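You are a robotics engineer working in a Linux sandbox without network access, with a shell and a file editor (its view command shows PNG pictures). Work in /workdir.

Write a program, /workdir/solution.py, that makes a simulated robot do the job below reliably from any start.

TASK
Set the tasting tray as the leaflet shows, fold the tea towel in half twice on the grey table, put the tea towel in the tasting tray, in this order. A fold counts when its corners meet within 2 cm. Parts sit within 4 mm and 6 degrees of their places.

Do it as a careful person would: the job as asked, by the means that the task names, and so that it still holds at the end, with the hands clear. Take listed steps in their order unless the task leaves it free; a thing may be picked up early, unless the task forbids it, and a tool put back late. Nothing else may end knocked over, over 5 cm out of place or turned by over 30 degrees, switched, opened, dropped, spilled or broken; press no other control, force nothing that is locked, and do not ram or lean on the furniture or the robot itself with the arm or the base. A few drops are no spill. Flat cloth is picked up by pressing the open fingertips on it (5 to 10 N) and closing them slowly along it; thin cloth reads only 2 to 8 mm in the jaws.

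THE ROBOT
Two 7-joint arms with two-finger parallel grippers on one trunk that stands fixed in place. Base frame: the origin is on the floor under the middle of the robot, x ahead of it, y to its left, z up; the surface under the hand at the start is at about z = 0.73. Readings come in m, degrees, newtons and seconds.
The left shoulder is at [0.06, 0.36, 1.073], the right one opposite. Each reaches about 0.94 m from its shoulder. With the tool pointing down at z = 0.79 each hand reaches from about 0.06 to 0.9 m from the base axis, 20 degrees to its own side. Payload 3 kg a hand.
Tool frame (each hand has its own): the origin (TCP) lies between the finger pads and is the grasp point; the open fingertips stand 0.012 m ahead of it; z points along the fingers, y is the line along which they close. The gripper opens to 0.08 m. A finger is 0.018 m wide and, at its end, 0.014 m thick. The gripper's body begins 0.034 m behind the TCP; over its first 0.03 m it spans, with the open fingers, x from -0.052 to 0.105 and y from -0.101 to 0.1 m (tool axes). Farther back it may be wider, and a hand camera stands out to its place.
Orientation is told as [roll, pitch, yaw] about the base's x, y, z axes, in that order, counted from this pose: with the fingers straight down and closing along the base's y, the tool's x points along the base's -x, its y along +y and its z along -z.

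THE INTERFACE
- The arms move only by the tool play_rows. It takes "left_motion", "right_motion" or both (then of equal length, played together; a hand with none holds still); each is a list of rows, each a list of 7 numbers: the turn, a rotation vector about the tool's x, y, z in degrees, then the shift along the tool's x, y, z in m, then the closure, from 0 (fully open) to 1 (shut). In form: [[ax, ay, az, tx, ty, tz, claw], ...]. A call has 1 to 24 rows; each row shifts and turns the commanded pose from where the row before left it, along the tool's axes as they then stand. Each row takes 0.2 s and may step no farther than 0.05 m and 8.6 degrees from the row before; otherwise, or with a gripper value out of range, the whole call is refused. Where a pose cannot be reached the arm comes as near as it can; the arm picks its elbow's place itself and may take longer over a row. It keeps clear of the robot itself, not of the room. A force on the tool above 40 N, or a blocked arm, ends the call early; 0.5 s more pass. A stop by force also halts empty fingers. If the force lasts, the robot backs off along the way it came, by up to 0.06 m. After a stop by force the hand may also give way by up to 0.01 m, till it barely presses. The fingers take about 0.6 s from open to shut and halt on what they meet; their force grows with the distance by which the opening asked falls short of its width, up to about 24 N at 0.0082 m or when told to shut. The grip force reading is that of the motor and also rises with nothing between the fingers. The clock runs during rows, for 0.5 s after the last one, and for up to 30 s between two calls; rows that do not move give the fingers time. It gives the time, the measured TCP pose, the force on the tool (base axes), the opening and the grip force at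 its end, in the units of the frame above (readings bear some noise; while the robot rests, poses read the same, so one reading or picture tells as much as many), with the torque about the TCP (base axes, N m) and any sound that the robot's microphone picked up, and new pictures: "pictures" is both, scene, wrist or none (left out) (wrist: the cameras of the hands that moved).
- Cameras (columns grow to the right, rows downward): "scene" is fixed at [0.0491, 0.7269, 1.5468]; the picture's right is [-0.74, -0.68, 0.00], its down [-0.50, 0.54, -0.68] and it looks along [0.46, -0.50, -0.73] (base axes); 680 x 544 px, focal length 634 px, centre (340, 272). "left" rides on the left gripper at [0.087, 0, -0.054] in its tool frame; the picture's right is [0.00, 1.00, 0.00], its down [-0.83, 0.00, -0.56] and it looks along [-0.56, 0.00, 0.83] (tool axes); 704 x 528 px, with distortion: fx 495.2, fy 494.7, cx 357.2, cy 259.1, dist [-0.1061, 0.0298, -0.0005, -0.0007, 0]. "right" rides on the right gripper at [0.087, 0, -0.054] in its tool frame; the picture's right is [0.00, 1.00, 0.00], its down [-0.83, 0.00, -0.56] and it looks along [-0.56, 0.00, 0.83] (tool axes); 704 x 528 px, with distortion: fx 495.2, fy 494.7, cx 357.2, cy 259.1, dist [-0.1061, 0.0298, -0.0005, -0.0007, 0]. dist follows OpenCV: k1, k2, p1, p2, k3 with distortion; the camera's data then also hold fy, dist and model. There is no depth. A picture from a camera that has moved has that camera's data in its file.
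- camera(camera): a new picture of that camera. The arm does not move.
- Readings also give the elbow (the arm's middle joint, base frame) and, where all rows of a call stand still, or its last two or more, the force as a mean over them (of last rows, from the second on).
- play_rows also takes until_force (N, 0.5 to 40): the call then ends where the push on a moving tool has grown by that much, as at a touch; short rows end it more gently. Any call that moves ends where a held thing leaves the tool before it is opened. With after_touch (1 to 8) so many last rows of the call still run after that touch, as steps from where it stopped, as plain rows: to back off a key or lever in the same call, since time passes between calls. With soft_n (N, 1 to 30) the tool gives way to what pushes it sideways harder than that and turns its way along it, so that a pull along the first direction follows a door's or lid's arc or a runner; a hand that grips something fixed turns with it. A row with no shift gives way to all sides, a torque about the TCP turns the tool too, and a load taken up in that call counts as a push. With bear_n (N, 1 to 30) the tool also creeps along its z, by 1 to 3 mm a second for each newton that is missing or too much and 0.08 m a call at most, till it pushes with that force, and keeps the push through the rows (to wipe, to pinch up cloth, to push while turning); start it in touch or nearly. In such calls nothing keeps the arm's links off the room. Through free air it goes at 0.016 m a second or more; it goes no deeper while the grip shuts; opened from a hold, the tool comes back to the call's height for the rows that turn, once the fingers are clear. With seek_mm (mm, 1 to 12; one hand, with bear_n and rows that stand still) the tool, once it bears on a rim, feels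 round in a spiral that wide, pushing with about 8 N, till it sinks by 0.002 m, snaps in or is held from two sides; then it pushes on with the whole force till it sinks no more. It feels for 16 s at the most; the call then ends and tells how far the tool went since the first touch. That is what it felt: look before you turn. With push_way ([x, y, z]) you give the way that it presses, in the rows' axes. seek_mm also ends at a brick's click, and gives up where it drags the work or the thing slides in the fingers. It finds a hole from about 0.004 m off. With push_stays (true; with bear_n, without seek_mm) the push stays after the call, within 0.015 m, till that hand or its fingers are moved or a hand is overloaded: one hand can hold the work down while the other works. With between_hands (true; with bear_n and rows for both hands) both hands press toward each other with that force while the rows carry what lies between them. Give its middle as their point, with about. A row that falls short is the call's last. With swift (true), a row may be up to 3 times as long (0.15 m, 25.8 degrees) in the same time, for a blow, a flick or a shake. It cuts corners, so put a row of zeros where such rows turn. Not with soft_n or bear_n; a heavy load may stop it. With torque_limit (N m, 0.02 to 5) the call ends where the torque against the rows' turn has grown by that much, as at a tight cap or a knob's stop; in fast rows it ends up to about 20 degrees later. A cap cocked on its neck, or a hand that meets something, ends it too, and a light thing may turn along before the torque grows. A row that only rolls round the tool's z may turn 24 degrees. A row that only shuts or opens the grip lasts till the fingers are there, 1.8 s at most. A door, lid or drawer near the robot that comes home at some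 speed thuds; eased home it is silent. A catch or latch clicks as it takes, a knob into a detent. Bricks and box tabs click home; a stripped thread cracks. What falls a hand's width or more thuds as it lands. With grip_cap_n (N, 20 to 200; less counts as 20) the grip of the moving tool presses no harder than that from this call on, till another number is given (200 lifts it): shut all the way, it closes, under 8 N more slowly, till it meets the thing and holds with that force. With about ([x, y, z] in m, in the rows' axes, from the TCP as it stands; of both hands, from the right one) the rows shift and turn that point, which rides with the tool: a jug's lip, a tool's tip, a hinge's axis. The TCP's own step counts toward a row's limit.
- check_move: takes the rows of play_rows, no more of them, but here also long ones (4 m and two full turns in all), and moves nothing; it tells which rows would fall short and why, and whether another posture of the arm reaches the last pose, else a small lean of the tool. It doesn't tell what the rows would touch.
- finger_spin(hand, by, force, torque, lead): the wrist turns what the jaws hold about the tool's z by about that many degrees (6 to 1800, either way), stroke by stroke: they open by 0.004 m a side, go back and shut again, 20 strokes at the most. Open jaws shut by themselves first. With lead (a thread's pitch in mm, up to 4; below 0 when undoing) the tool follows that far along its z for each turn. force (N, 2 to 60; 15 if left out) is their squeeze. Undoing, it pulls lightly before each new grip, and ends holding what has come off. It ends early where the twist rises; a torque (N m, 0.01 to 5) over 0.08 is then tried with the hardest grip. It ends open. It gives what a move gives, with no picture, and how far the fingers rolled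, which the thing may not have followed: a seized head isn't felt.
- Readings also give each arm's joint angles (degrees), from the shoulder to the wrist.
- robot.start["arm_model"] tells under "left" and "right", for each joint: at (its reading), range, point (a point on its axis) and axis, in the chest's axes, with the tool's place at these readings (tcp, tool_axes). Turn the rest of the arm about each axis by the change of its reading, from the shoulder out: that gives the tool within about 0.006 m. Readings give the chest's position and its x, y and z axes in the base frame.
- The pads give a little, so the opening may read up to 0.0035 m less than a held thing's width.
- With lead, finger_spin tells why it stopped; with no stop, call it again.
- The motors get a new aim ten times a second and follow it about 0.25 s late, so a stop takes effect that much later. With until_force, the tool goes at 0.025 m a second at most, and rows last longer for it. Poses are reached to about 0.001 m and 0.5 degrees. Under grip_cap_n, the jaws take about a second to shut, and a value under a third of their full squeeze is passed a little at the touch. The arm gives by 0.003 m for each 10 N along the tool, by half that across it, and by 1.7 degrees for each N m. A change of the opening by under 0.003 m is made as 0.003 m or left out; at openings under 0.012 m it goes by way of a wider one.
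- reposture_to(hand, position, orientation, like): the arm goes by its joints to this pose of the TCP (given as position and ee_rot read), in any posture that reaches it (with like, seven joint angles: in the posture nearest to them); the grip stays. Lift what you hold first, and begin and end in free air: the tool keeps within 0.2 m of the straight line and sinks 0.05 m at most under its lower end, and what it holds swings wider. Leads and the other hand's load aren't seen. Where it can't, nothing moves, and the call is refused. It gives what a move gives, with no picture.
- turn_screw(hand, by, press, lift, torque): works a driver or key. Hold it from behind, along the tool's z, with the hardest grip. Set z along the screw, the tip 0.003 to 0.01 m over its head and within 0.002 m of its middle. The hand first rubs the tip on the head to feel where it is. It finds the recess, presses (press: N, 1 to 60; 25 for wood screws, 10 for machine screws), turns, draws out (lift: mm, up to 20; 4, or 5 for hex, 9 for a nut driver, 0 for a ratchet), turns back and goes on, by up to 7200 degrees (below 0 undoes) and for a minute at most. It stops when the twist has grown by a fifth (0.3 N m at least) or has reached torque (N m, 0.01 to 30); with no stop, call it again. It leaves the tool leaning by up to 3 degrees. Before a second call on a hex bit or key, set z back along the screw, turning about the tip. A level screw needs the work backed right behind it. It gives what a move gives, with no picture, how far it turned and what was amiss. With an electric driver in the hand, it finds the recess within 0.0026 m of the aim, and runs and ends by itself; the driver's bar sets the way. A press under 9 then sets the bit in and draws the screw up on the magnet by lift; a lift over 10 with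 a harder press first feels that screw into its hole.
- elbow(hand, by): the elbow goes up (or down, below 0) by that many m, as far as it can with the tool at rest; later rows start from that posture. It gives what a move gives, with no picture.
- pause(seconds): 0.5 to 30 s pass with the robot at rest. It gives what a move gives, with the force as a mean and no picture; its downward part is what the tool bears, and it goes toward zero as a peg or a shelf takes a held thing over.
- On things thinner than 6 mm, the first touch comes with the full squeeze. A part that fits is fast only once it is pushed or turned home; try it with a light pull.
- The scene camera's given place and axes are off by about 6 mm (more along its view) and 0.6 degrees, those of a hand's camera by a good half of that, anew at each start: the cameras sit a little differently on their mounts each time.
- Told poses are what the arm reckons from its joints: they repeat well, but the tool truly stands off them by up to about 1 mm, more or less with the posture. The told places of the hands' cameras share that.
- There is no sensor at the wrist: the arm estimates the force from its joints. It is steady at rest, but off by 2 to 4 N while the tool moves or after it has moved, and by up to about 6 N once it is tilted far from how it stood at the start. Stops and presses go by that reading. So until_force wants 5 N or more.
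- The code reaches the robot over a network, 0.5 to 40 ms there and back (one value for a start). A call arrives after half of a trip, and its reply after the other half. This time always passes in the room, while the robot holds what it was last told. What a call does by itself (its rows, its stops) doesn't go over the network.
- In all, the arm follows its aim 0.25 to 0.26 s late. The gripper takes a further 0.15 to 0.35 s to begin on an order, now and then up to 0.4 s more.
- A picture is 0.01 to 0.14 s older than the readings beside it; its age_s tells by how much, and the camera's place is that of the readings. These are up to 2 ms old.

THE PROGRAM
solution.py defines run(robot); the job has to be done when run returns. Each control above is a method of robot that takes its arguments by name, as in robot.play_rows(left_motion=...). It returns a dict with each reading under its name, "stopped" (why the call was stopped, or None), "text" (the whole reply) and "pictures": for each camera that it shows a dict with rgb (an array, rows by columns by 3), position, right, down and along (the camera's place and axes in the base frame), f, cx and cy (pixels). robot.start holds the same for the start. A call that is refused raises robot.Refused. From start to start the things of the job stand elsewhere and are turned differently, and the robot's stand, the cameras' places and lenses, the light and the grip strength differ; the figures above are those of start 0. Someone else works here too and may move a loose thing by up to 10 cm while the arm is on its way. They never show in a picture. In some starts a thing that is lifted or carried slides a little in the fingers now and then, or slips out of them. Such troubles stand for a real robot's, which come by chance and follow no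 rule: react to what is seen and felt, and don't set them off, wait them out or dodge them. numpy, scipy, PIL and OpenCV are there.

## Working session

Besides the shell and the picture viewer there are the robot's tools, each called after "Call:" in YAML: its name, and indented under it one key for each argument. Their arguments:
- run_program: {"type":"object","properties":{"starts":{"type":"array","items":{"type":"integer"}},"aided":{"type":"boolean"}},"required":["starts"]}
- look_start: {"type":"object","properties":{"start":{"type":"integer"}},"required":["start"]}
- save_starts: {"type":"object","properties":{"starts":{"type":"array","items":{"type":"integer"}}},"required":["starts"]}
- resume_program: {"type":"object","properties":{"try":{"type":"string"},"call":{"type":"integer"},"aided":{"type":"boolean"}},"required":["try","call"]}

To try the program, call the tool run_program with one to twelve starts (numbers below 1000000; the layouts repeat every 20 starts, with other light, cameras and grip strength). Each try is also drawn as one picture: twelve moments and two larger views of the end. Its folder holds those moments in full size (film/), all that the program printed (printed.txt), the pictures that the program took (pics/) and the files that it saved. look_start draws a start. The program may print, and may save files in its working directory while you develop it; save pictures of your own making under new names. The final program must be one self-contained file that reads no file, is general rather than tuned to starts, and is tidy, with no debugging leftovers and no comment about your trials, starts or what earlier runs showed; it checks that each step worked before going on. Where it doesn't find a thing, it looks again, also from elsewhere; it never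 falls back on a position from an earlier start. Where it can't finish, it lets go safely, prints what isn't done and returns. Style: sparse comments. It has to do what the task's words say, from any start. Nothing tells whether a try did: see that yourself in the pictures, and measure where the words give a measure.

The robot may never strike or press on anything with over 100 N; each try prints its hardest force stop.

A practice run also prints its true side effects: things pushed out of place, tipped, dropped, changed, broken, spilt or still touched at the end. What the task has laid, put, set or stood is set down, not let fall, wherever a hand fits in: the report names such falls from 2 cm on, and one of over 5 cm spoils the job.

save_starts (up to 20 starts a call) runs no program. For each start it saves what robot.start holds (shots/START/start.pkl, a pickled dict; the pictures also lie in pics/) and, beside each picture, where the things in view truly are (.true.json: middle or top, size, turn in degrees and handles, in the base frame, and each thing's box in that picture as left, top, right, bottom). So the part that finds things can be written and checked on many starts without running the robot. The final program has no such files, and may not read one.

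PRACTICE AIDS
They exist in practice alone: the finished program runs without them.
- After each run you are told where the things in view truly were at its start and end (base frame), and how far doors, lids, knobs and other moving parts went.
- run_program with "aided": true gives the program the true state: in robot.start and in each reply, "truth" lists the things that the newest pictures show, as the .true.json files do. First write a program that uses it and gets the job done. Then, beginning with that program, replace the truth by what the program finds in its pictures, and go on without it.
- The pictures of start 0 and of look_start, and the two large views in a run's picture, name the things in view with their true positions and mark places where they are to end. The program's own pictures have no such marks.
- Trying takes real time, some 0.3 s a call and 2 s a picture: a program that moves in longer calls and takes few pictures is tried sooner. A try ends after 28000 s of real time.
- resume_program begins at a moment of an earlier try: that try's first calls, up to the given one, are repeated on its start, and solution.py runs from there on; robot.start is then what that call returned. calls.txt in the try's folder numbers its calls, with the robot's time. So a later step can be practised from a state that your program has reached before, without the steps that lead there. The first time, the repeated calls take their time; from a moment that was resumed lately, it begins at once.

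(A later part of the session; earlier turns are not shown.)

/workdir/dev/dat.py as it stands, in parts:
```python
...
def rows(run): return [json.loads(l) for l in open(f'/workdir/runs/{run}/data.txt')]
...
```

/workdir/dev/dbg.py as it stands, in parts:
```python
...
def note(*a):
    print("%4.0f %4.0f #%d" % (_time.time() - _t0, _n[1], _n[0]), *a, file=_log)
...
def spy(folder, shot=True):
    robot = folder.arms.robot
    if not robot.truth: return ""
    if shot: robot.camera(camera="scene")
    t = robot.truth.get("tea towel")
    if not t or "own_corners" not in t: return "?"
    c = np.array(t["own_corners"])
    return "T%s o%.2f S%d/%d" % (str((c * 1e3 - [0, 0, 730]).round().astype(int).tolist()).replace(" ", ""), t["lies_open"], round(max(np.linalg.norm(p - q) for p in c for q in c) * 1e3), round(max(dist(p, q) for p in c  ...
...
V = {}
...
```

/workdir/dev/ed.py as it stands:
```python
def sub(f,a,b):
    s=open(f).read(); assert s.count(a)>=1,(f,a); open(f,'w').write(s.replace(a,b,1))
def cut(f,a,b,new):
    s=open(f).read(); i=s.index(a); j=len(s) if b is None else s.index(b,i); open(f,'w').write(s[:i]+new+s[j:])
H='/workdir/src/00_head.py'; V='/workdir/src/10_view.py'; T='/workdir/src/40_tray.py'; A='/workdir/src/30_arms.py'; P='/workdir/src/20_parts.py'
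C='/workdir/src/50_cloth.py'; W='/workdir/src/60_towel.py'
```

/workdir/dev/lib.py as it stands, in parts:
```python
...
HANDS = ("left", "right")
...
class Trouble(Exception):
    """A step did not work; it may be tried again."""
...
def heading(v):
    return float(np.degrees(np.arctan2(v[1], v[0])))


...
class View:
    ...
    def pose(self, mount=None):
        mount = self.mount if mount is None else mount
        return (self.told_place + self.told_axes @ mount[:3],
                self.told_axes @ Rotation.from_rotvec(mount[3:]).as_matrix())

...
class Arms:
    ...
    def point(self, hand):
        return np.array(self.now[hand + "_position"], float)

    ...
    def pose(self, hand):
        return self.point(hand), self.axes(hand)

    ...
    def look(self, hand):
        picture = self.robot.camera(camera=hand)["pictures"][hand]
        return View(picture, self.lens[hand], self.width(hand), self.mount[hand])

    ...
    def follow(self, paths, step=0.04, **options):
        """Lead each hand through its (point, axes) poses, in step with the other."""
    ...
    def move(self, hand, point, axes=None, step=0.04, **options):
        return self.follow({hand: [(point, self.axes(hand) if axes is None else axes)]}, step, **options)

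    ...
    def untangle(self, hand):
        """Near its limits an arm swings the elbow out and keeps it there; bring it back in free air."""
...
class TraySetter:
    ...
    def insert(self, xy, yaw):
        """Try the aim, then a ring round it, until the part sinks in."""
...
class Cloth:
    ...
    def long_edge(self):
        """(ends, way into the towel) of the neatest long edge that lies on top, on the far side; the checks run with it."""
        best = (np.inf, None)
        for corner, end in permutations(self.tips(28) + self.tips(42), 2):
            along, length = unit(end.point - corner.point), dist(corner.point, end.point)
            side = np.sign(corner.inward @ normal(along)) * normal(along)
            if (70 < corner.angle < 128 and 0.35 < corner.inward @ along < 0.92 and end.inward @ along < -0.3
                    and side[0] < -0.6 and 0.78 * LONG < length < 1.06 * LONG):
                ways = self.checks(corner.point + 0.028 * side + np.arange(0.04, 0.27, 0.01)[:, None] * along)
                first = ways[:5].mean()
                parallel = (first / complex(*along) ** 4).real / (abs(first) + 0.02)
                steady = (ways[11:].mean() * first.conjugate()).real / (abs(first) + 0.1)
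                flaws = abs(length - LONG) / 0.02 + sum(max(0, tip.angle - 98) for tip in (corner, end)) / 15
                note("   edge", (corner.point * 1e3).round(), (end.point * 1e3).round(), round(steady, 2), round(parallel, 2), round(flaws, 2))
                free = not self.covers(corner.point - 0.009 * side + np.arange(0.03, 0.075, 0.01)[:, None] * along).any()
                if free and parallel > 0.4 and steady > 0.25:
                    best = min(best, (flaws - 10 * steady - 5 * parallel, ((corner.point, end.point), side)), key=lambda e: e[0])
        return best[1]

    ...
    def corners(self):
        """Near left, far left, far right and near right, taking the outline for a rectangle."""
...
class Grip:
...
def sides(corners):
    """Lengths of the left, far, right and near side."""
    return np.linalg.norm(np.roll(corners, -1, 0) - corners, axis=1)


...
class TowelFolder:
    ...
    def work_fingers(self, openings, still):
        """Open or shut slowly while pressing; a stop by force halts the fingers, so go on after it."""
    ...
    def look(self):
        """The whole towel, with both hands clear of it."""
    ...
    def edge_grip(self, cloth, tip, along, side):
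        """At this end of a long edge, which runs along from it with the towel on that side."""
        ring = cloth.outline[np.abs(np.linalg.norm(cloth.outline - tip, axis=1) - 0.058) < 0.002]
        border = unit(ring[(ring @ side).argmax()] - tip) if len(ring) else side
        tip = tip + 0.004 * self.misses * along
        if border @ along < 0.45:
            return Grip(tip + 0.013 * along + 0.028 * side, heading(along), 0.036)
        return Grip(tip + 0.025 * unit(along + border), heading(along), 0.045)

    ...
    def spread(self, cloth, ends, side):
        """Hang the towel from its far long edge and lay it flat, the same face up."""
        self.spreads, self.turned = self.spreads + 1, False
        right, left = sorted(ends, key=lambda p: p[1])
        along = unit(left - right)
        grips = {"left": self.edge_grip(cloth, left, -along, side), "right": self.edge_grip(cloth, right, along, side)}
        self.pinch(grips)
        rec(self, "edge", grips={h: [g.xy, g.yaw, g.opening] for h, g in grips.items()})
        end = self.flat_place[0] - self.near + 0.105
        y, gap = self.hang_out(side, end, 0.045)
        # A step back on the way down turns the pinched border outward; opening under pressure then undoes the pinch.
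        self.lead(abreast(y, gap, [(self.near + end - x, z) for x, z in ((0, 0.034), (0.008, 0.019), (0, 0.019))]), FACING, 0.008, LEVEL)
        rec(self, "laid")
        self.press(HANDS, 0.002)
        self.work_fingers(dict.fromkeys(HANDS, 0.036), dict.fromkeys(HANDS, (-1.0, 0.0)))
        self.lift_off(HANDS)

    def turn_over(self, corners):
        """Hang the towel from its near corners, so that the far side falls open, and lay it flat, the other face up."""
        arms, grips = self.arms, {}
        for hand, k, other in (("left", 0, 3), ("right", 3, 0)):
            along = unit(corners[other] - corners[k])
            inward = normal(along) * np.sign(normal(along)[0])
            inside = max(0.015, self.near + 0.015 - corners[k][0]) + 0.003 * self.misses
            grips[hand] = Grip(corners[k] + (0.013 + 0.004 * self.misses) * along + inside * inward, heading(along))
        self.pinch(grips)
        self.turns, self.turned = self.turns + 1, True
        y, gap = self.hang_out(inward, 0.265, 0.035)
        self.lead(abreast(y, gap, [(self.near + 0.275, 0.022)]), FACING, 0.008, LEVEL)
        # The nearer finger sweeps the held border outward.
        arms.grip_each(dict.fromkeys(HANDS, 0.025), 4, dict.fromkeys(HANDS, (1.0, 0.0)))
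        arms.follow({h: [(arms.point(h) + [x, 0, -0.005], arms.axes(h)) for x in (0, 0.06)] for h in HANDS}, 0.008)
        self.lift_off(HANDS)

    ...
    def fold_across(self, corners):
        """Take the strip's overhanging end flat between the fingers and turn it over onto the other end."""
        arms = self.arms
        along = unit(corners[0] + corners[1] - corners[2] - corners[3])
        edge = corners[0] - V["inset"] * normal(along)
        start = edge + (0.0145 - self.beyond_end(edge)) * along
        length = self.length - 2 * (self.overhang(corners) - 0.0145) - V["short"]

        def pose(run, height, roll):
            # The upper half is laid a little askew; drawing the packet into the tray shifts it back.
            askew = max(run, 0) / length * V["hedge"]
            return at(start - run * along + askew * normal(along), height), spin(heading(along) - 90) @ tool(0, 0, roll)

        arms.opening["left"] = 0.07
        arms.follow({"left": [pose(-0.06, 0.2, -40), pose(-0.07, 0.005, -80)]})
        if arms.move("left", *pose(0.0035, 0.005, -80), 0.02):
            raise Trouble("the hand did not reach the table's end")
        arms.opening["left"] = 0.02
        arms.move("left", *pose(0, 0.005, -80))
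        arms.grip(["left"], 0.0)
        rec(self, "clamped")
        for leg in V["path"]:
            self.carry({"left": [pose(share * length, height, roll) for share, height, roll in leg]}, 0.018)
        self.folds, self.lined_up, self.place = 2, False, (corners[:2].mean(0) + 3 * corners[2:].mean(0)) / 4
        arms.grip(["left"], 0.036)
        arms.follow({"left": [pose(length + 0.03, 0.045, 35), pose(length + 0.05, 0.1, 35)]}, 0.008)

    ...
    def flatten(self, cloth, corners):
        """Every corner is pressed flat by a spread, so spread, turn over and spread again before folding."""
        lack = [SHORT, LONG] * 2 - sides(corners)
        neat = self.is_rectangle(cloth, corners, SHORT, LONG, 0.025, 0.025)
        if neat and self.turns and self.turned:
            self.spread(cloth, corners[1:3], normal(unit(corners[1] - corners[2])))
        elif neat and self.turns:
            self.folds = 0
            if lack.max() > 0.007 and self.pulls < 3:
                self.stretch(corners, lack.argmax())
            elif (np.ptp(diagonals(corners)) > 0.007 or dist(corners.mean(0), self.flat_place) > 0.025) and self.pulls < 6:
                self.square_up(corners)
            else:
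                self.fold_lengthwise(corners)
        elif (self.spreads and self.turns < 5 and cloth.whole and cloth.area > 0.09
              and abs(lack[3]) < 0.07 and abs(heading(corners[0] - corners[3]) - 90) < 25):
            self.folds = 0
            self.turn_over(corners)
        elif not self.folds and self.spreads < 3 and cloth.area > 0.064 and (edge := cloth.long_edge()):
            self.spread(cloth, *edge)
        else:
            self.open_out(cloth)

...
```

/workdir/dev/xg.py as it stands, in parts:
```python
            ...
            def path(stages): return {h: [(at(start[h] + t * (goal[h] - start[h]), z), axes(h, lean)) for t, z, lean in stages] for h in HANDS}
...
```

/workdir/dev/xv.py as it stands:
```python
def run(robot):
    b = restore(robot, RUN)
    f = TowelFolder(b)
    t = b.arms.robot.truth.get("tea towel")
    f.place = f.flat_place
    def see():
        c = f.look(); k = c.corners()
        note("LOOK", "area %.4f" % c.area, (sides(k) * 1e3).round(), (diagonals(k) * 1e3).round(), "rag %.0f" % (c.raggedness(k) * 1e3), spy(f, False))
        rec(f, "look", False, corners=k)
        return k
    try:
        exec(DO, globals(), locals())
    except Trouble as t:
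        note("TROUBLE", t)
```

View /workdir/view/a.png

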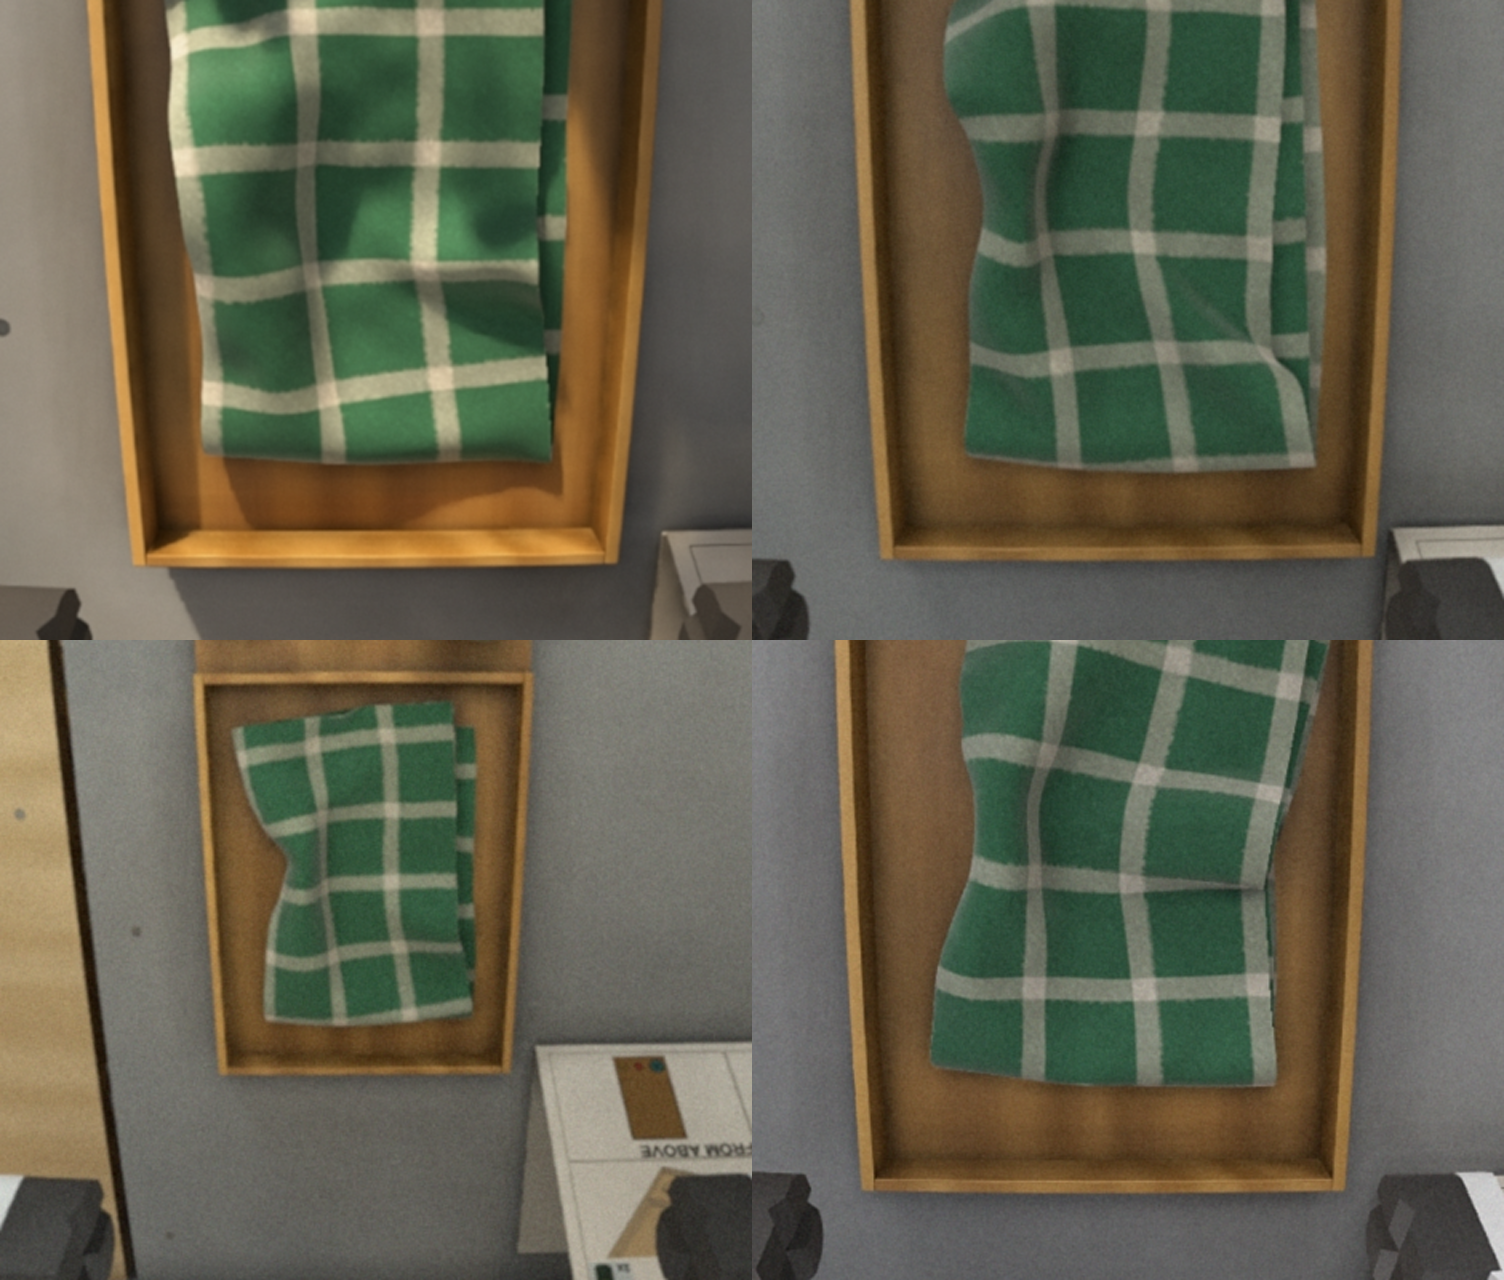

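```bash
cd /workdir; awk -F'[# ]' '$2>=463 && $2<=482' runs/144_start25/trace.txt | cut -c1-330; echo; awk -F'[# ]' '$2>=538 && $2<=544' runs/144_start32/trace.txt | cut -c1-330; grep -h "edge " runs/144_start{25,32,51}/log.txt | cut -c1-100 | awk '{print $3,$4,$5,$6,$7,$8,$9,$10,$11,$12,$13,$14}' | uniq | head -50
```

```text
#463 734.2 play_rows L[15 [ 35.5 476.1 185.4] c0.12] p[0.5357 0.6171 0.8808] r[-49.9   0.1  -0.1] f[-1.5 -1.   0.9] w0.0695 g0 {}  left hand out of reach, approached as far as the arm can: row 11 (row 11: joint 1 at its end (1 is at the shoulder); short by 0.018 m and 4.0 degrees) stops so far: 3, the hardest at 40 N
#464 735.0 play_rows L[8 [  0.4  99.8 121.8] c0.12] p[0.5359 0.615  0.8771] r[-50.4   0.1  -0.1] f[-0.8 -0.2  0.8] w0.0695 g0 {}  left hand out of reach, approached as far as the arm can: row 1 (row 1: joint 1 at its end (1 is at the shoulder); short by 0.016 m and 3.0 degrees) stops so far: 3, the hardest at 40 N
#465 736.4 play_rows L[4 [  0.5  96.  118. ] c0.75] p[0.5358 0.6126 0.8746] r[-51.3   0.   -0.5] f[-0.6 -1.3  0.5] w0.0202 g0 {}  left hand out of reach, approached as far as the arm can: row 1 (row 1: joint 1 at its end (1 is at the shoulder); short by 0.035 m and 7.0 degrees) stops so far: 3, the hardest at 40 N
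#466 737.5 play_rows L[1 [0. 0. 0.] c1.00] p[0.5358 0.6126 0.8746] r[-51.3   0.   -0.5] f[-0.7 -1.3  0.7] w0.0000 g21 {}  stops so far: 3, the hardest at 40 N
#467 737.5 camera {'camera': 'scene'} 
#468 742.7 play_rows L[23 [   3.8 -185.9  145.5] c1.00] p[0.5316 0.3426 0.8867] r[-0.1 -0.2  0.1] f[ 1.3 -0.1  0.9] w0.0000 g21 {}  stops so far: 3, the hardest at 40 N
#469 744.1 play_rows L[4 [ -0.4 119.9 -50.2] c1.00] p[0.532  0.4623 0.938 ] r[-0.2 -0.2 -0.1] f[ 0.1 -0.6  1.9] w0.0000 g21 {}  stops so far: 3, the hardest at 40 N
#470 745.4 play_rows R[4 [   0.7 -120.3  -49.4] c0.62] p[ 0.4215 -0.5405  1.1513] r[-0.2  0.1  0.3] f[ 0.6  2.2 -0.1] w0.0295 g0 {}  stops so far: 3, the hardest at 40 N
#471 748.9 reposture_to {'hand': 'left', 'position': [0.42, 0.45, 1.1], 'orientation': [0, 0, 0], 'like': [0, -20, 0, 140, 0, 60, 0]}  stops so far: 3, the hardest at 40 N
#472 750.3 play_rows R[4 [  1.2 120.2  50.8] c0.62] p[ 0.4194 -0.4198  1.1001] r[-0.2 -0.1  0.1] f[1.6 0.1 0. ] w0.0295 g0 {}  stops so far: 3, the hardest at 40 N
#473 751.9 play_rows L[5 [-185.4 -113.   -38.1] c0.00] p[0.6108 0.3362 1.0993] r[ 0.2 30.1 -0.2] f[-0.5  0.4  1.6] w0.0796 g0 {}  stops so far: 3, the hardest at 40 N
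#474 751.9 camera {'camera': 'left'} 
#475 755.8 play_rows L[14 [ 32.1 477.9 186. ] c0.12] p[0.5348 0.6267 0.7344] r[-80.1   0.1   0. ] f[-1.2 -1.6  1.2] w0.0695 g0 {}  stops so far: 3, the hardest at 40 N
#476 757.1 play_rows L[4 [ -1.  -13.3  72.5] c0.12] p[0.5353 0.5532 0.7346] r[-80.1   0.1   0. ] f[-0.8 -1.5 -0.3] w0.0695 g0 {}  stops so far: 3, the hardest at 40 N
#477 758.5 play_rows L[1 [-0.5  0.2 -3.3] c0.75] p[0.5362 0.5566 0.7345] r[-79.6  -0.2   0. ] f[-1.5 -1.9  0.5] w0.0202 g0 {}  stops so far: 3, the hardest at 40 N
#478 759.6 play_rows L[1 [0. 0. 0.] c1.00] p[0.5362 0.5566 0.7346] r[-79.6  -0.2   0. ] f[-1.6 -2.3  1. ] w0.0025 g28 {}  stops so far: 3, the hardest at 40 N
#479 759.6 camera {'camera': 'scene'} 
#480 764.0 play_rows L[18 [   3.9 -277.8   38.1] c1.00] p[0.5319 0.3427 0.8879] r[-0.2  0.  -0.6] f[1.4 0.6 2. ] w0.0025 g28 {}  stops so far: 3, the hardest at 40 N
#481 767.6 play_rows L[15 [   3.2 -246.2   12. ] c1.00] p[0.5287 0.1278 0.7702] r[34.8  0.3 -0.1] f[-0.1  0.5  2. ] w0.0025 g28 {}  stops so far: 3, the hardest at 40 N
#482 768.7 play_rows L[1 [0. 0. 0.] c0.55] p[0.5287 0.1278 0.7701] r[34.8  0.3 -0.1] f[-0.1  0.   1.8] w0.0356 g0 {}  stops so far: 3, the hardest at 40 N

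#538 874.2 play_rows L[14 [ 36.  475.8 188.8] c0.12] p[0.5351 0.6154 0.8777] r[-50.5   0.3   0.1] f[ 0.2 -3.4  0.4] w0.0701 g0 {}  left hand out of reach, approached as far as the arm can: row 11 (row 11: joint 1 at its end (1 is at the shoulder); short by 0.028 m and 6.0 degrees) stops so far: 1, the hardest at 40 N
#539 874.9 play_rows L[8 [ -0.   97.7 120.2] c0.12] p[0.5347 0.612  0.873 ] r[-51.5   0.2  -0.4] f[-0.5 -2.8  0.6] w0.0701 g0 {}  left hand out of reach, approached as far as the arm can: row 1 (row 1: joint 1 at its end (1 is at the shoulder); short by 0.014 m and 3.0 degrees) stops so far: 1, the hardest at 40 N
#540 876.2 play_rows L[4 [ -0.7  94.3 114.1] c0.75] p[0.5353 0.6089 0.8692] r[-52.2   0.2  -0.4] f[-0.2 -2.4 -0.2] w0.0196 g0 {}  left hand out of reach, approached as far as the arm can: row 1 (row 1: joint 1 at its end (1 is at the shoulder); short by 0.032 m and 6.0 degrees) stops so far: 1, the hardest at 40 N
#541 877.1 play_rows L[1 [0. 0. 0.] c1.00] p[0.5353 0.6091 0.8691] r[-52.2   0.2  -0.4] f[-0.1 -2.3 -0.1] w0.0000 g23 {}  stops so far: 1, the hardest at 40 N
#542 877.1 camera {'camera': 'scene'} 
#543 882.0 play_rows L[22 [   3.4 -188.4  140.6] c1.00] p[0.5333 0.3415 0.8873] r[-0.2  0.1  0.6] f[ 1.5  0.2 -0.4] w0.0000 g23 {}  stops so far: 1, the hardest at 40 N
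#544 883.5 play_rows L[4 [ -1.2 119.8 -50.4] c1.00] p[0.5339 0.4617 0.9376] r[-0.2  0.1  0.4] f[ 0.6 -1.1  0.3] w0.0000 g23 {}  stops so far: 1, the hardest at 40 N
#249 edge [681. 45.] [487. 439.] 0.48 0.91 0.22   
#249 edge [681. 45.] [486. 439.] 0.48 0.91 0.21   
#249 edge [630. 286.] [456. -80.] 0.32 -0.81 2.06   
#249 edge [630. 286.] [452. -76.] 0.31 -0.79 2.14   
#249 edge [487. 439.] [681. 45.] 0.44 0.79 0.22   
#249 edge [487. 439.] [681. 45.] 0.44 0.79 0.12   
#249 edge [681. 45.] [487. 439.] 0.48 0.91 0.12   
#249 edge [681. 45.] [486. 439.] 0.48 0.91 0.11   
#249 edge [630. 285.] [456. -80.] 0.32 -0.81 1.92   
#249 edge [630. 285.] [452. -76.] 0.31 -0.79 2.0   
#249 edge [486. 439.] [681. 45.] 0.44 0.8 0.21   
#249 edge [486. 439.] [681. 45.] 0.44 0.8 0.11   
#302 edge [690. 55.] [467. 410.] 0.49 0.97 1.2   
#302 edge [690. 55.] [468. 410.] 0.49 0.97 1.21   
#302 edge [654. 232.] [467. -88.] 0.35 -0.16 3.59   
#302 edge [654. 232.] [467. -87.] 0.34 -0.15 3.6   
#302 edge [690. 55.] [467. 410.] 0.49 0.97 1.14   
#302 edge [690. 55.] [468. 410.] 0.49 0.97 1.15   
#302 edge [654. 232.] [467. -88.] 0.35 -0.16 3.55   
#302 edge [654. 232.] [467. -87.] 0.34 -0.15 3.56   
#302 edge [639. 74.] [433. 424.] 0.52 0.97 3.38   
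#302 edge [639. 74.] [443. 431.] 0.55 0.96 3.31   
#302 edge [646. 301.] [429. -73.] -0.44 0.9 1.13   
#302 edge [646. 301.] [427. -72.] -0.44 0.89 1.11   
#302 edge [640. 78.] [433. 424.] 0.52 0.97 3.08   
#302 edge [640. 78.] [443. 431.] 0.56 0.96 3.01   
#302 edge [646. 301.] [429. -73.] -0.44 0.9 0.86   
#302 edge [646. 301.] [427. -72.] -0.44 0.89 0.85   
#405 edge [444. -82.] [632. 293.] 0.5 0.92 2.72   
#405 edge [444. -82.] [635. 278.] 0.5 0.91 2.77   
#405 edge [598. 62.] [414. 426.] 0.46 -0.18 3.25   
#405 edge [598. 62.] [410. 424.] 0.46 -0.15 3.22   
#405 edge [632. 293.] [444. -82.] 0.52 0.91 2.72   
#405 edge [632. 293.] [442. -81.] 0.52 0.92 2.71   
#405 edge [598. 63.] [414. 426.] 0.46 -0.18 2.44   
#405 edge [598. 63.] [410. 424.] 0.47 -0.14 2.41   
#405 edge [635. 278.] [444. -82.] 0.45 0.68 2.77   
#405 edge [635. 278.] [442. -81.] 0.44 0.7 2.76   
#238 edge [478. 76.] [319. 411.] 0.41 0.83 3.52   
#238 edge [478. 76.] [314. 405.] 0.46 0.87 3.68   
#238 edge [555. 276.] [339. -85.] 0.2 0.9 1.61   
#238 edge [555. 276.] [337. -85.] 0.2 0.91 1.56   
#238 edge [478. 76.] [319. 411.] 0.41 0.83 3.52   
#238 edge [478. 76.] [314. 405.] 0.46 0.87 3.68   
#238 edge [556. 275.] [339. -85.] 0.19 0.9 1.29   
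#238 edge [556. 275.] [337. -85.] 0.2 0.91 1.23   
#343 edge [478. 6.] [322. 397.] 0.53 0.92 1.2   
#343 edge [478. 6.] [320. 396.] 0.53 0.91 1.22   
#343 edge [552. 267.] [316. -85.] -0.41 0.89 2.15   
#343 edge [552. 267.] [316. -85.] -0.41 0.89 1.91   
```

```bash
cd /workdir; python3 - <<'P'
import json,glob,numpy as np
for d in sorted(glob.glob('runs/144_*')+glob.glob('runs/141_*')+glob.glob('runs/138_*')+glob.glob('runs/125_*')):
    try: rows=[json.loads(l) for l in open(d+'/data.txt')]
    except Exception: continue
    for a,b in zip(rows,rows[1:]):
        if a['tag']=='diagonal' and b['tag']=='look' and a['T']:
            T=np.array(a['T']); L=np.array(a['left'][:3]); R=np.array(a['right'][:3])
            held=[int(np.linalg.norm(T-h,axis=1).argmin()) for h in (L,R)]
            free=[k for k in range(4) if k not in held]
            print(d[5:],a['n'],'gap %.0f'%(a['gap']*1e3),'held',held,[round(np.linalg.norm(T[k]-h)*1e3) for k,h in zip(held,(L,R))],'drop',[round((L[2]-T[k][2])*1e3) for k in free],'dx',[round((T[k][0]-L[0])*1e3) for k in free],'area %.3f'%b['area'])
P
```

```text
125_start14 242 gap 523 held [2, 0] [19, 17] drop [134, 147] dx [23, 56] area 0.058
125_start14 294 gap 555 held [2, 0] [5, 24] drop [144, 180] dx [-14, -1] area 0.060
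125_start14 346 gap 542 held [0, 2] [4, 19] drop [184, 206] dx [32, -12] area 0.076
125_start16 248 gap 479 held [2, 0] [18, 14] drop [61, 200] dx [38, 24] area 0.065
125_start16 298 gap 480 held [2, 0] [13, 19] drop [211, 144] dx [-1, -11] area 0.067
125_start16 381 gap 455 held [2, 0] [26, 18] drop [229, 44] dx [-7, 24] area 0.065
125_start17 281 gap 526 held [0, 2] [20, 14] drop [174, 197] dx [-11, 11] area 0.069
125_start17 481 gap 495 held [2, 0] [18, 21] drop [187, 58] dx [0, -53] area 0.045
125_start17 555 gap 518 held [2, 0] [20, 26] drop [166, 43] dx [-21, 33] area 0.048
125_start17 607 gap 484 held [0, 2] [50, 14] drop [169, 211] dx [-29, 9] area 0.064
125_start3 268 gap 460 held [0, 2] [22, 36] drop [215, 138] dx [1, 5] area 0.070
125_start3 465 gap 444 held [3, 0] [12, 109] drop [110, 245] dx [-3, 35] area 0.087
125_start5 272 gap 420 held [2, 0] [19, 77] drop [76, 253] dx [31, 6] area 0.085
125_start5 509 gap 558 held [1, 3] [16, 455] drop [231, 339] dx [26, 86] area 0.029
125_start5 566 gap 478 held [3, 1] [22, 17] drop [101, 163] dx [65, 56] area 0.079
138_start21 241 gap 514 held [2, 0] [17, 19] drop [154, 211] dx [13, 13] area 0.076
138_start21 292 gap 498 held [2, 0] [6, 19] drop [2, 159] dx [-2, -16] area 0.062
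138_start21 344 gap 510 held [2, 0] [19, 17] drop [166, 201] dx [5, -4] area 0.073
138_start22 274 gap 470 held [2, 0] [28, 17] drop [168, 215] dx [-21, -21] area 0.063
138_start22 326 gap 508 held [2, 0] [20, 13] drop [193, 199] dx [-3, -5] area 0.076
138_start26 232 gap 515 held [2, 0] [12, 20] drop [202, 166] dx [1, -32] area 0.073
138_start29 232 gap 498 held [2, 0] [18, 19] drop [196, 150] dx [-11, -33] area 0.050
138_start29 324 gap 487 held [0, 2] [13, 20] drop [176, 195] dx [30, -12] area 0.067
138_start29 416 gap 519 held [2, 0] [13, 21] drop [190, 165] dx [2, 13] area 0.073
138_start31 285 gap 473 held [2, 0] [22, 20] drop [195, 186] dx [-13, -30] area 0.057
138_start31 377 gap 499 held [2, 0] [21, 19] drop [178, 223] dx [-7, 12] area 0.076
138_start36 290 gap 423 held [3, 1] [21, 72] drop [129, 228] dx [22, 31] area 0.081
141_start23 232 gap 475 held [2, 0] [20, 19] drop [215, 217] dx [21, -41] area 0.070
141_start24 249 gap 461 held [2, 0] [107, 31] drop [204, 150] dx [1, -29] area 0.077
141_start24 391 gap 408 held [2, 1] [21, 42] drop [172, 252] dx [-4, 4] area 0.102
141_start27 250 gap 498 held [2, 0] [18, 20] drop [193, 187] dx [-7, -12] area 0.065
141_start33 231 gap 490 held [2, 0] [16, 18] drop [85, 14] dx [36, 30] area 0.039
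141_start33 284 gap 470 held [0, 2] [15, 8] drop [166, 214] dx [5, 15] area 0.071
141_start33 426 gap 492 held [0, 2] [13, 20] drop [206, 29] dx [-1, 29] area 0.064
141_start49 413 gap 493 held [2, 0] [15, 19] drop [192, 160] dx [-12, 44] area 0.066
144_start25 242 gap 476 held [2, 0] [30, 29] drop [225, 186] dx [-12, -4] area 0.074
144_start25 294 gap 475 held [0, 2] [23, 18] drop [201, 234] dx [-2, -16] area 0.068
144_start30 270 gap 418 held [0, 2] [62, 20] drop [66, 12] dx [-50, 12] area 0.043
144_start30 322 gap 475 held [2, 0] [15, 15] drop [210, 186] dx [12, -8] area 0.073
144_start32 243 gap 475 held [2, 0] [19, 20] drop [34, 136] dx [25, -16] area 0.036
144_start32 294 gap 474 held [0, 2] [23, 20] drop [198, 192] dx [8, -11] area 0.068
144_start32 345 gap 475 held [0, 2] [22, 17] drop [100, 66] dx [-10, 19] area 0.032
144_start32 397 gap 473 held [2, 0] [17, 12] drop [147, 178] dx [-12, 9] area 0.069
144_start34 279 gap 473 held [2, 0] [22, 18] drop [143, 186] dx [39, 33] area 0.067
144_start51 232 gap 473 held [2, 0] [17, 20] drop [161, 230] dx [20, -15] area 0.072
144_start51 284 gap 405 held [2, 1] [21, 42] drop [66, 137] dx [23, -33] area 0.035
144_start51 337 gap 475 held [0, 2] [16, 68] drop [243, 160] dx [1, 15] area 0.073
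144_start51 387 gap 429 held [0, 2] [9, 6] drop [131, 139] dx [55, 48] area 0.061
144_start51 441 gap 475 held [2, 0] [15, 18] drop [196, 82] dx [-28, 5] area 0.048
```

```bash
cd /workdir; cat > /tmp/e.py <<'EOF'
import sys; sys.path.insert(0,'dev')
from ed import *
sub(W, "return Grip(tip + 0.013 * along + 0.028 * side, heading(along), 0.036)", "return Grip(tip + V['sp'][0] * along + V['sp'][1] * side, heading(along), V['sp'][2])")
sub(W, "self.work_fingers(dict.fromkeys(HANDS, 0.036), dict.fromkeys(HANDS, (-1.0, 0.0)))", "self.work_fingers(dict.fromkeys(HANDS, V['sp'][2]), dict.fromkeys(HANDS, (-1.0, 0.0)))")
sub(W, "(0.013 + 0.004 * self.misses) * along + inside * inward", "(V['ti'] + 0.004 * self.misses) * along + inside * inward")
sub(W, "cloth.area > 0.064 and", "cloth.area > 0.055 and")
sub(C, """                if free and parallel > 0.4 and steady > 0.25:
                    best = min(best, (flaws - 10""", """                if parallel > 0.4 and steady > 0.25:
                    best = min(best, (flaws - 3 * free - 10""")
sub(W, '''        arms.opening["left"] = 0.07
        arms.follow({"left": [pose(-0.06, 0.2, -40), pose(-0.07, 0.005, -80)]})
        if arms.move("left", *pose(0.0035, 0.005, -80), 0.02):
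            raise Trouble("the hand did not reach the table's end")
''', '''        arms.untangle("left")
        arms.opening["left"] = 0.07
        for poses, step in (([pose(-0.06, 0.2, -40), pose(-0.07, 0.005, -80)], 0.04), ([pose(0.0035, 0.005, -80)], 0.02)):
            if arms.follow({"left": poses}, step) or np.linalg.norm(arms.point("left") - poses[-1][0]) > 0.006:
                raise Trouble("the hand did not reach the table's end")
''')
EOF
python3 /tmp/e.py; sed -i 's/^V.update(span=.475, turn=.*/V.update(span=.485, hedge=.011, sp=(.013,.028,.036), ti=.013)/' dev/dbg.py
cat > /tmp/do.py <<'EOF'
RUN='141_start27'
DO='''
def sp():
    c=f.look(); k=c.corners(); note("LOOK", (sides(k) * 1e3).round(), spy(f, False)); f.spread(c, (k[1],k[2]), np.array([-1.,0]))
V["ti"]=.007
f.turn_over(see())
V["sp"]=(.007,.028,.036)
sp()
V["sp"]=(.007,.024,.030)
sp()
see()
'''.replace("def sp():","def sp(f=f):")
EOF
./rx dev/xv.py "$(cat /tmp/do.py)"
```

```text
(no output)
```

Call:
resume_program:
  try: "141_start27"
  call: 288
  aided: true

```text
start 27: the program ran to its end; ended at 510 s after 70 calls; force stops 1, the hardest at 40 N; side effects: none; picture: runs/145_start27/film.png
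truly, at the start (base frame, m): tasting cup middle [0.652, 0.071, 0.763], turned -155.0 degrees; infuser basket middle [0.528, -0.158, 0.757], turned -99.0 degrees; cup lid middle [0.454, -0.009, 0.743], turned 141.0 degrees; sand timer middle [0.658, -0.029, 0.772], turned -18.0 degrees; leaf caddy middle [0.556, -0.088, 0.753], turned 94.0 degrees; caddy lid middle [0.665, -0.146, 0.742], turned -150.0 degrees; tea towel middle [0.546, 0.192, 0.752], its own corners [[0.418, 0.19, 0.731], [0.496, 0.143, 0.731], [0.676, 0.262, 0.731], [0.61, 0.242, 0.731]], 18% lying open; grey table top [0.63, 0.015, 0.73], turned -90.0 degrees; tasting tray top [0.593, -0.315, 0.736], turned -90.0 degrees; tasting tray middle [0.545, -0.315, 0.744], turned -90.0 degrees; tasting tray leaflet middle [0.824, 0.077, 0.863], turned -90.0 degrees
truly, at the end (base frame, m): tasting cup middle [0.409, -0.249, 0.769], turned -115.0 degrees; infuser basket middle [0.409, -0.249, 0.787], turned -38.0 degrees; cup lid middle [0.41, -0.25, 0.821], turned 142.0 degrees; sand timer middle [0.409, -0.323, 0.778], turned -98.0 degrees; tea towel middle [0.499, 0.136, 0.732], its own corners [[0.631, -0.09, 0.731], [0.363, -0.083, 0.731], [0.357, 0.364, 0.731], [0.652, 0.35, 0.737]], 97% lying open; grey table top [0.63, 0.015, 0.73], turned -90.0 degrees; tasting tray leaflet middle [0.824, 0.077, 0.863], turned -90.0 degrees; tasting tray middle [0.545, -0.315, 0.744], turned -90.0 degrees
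```

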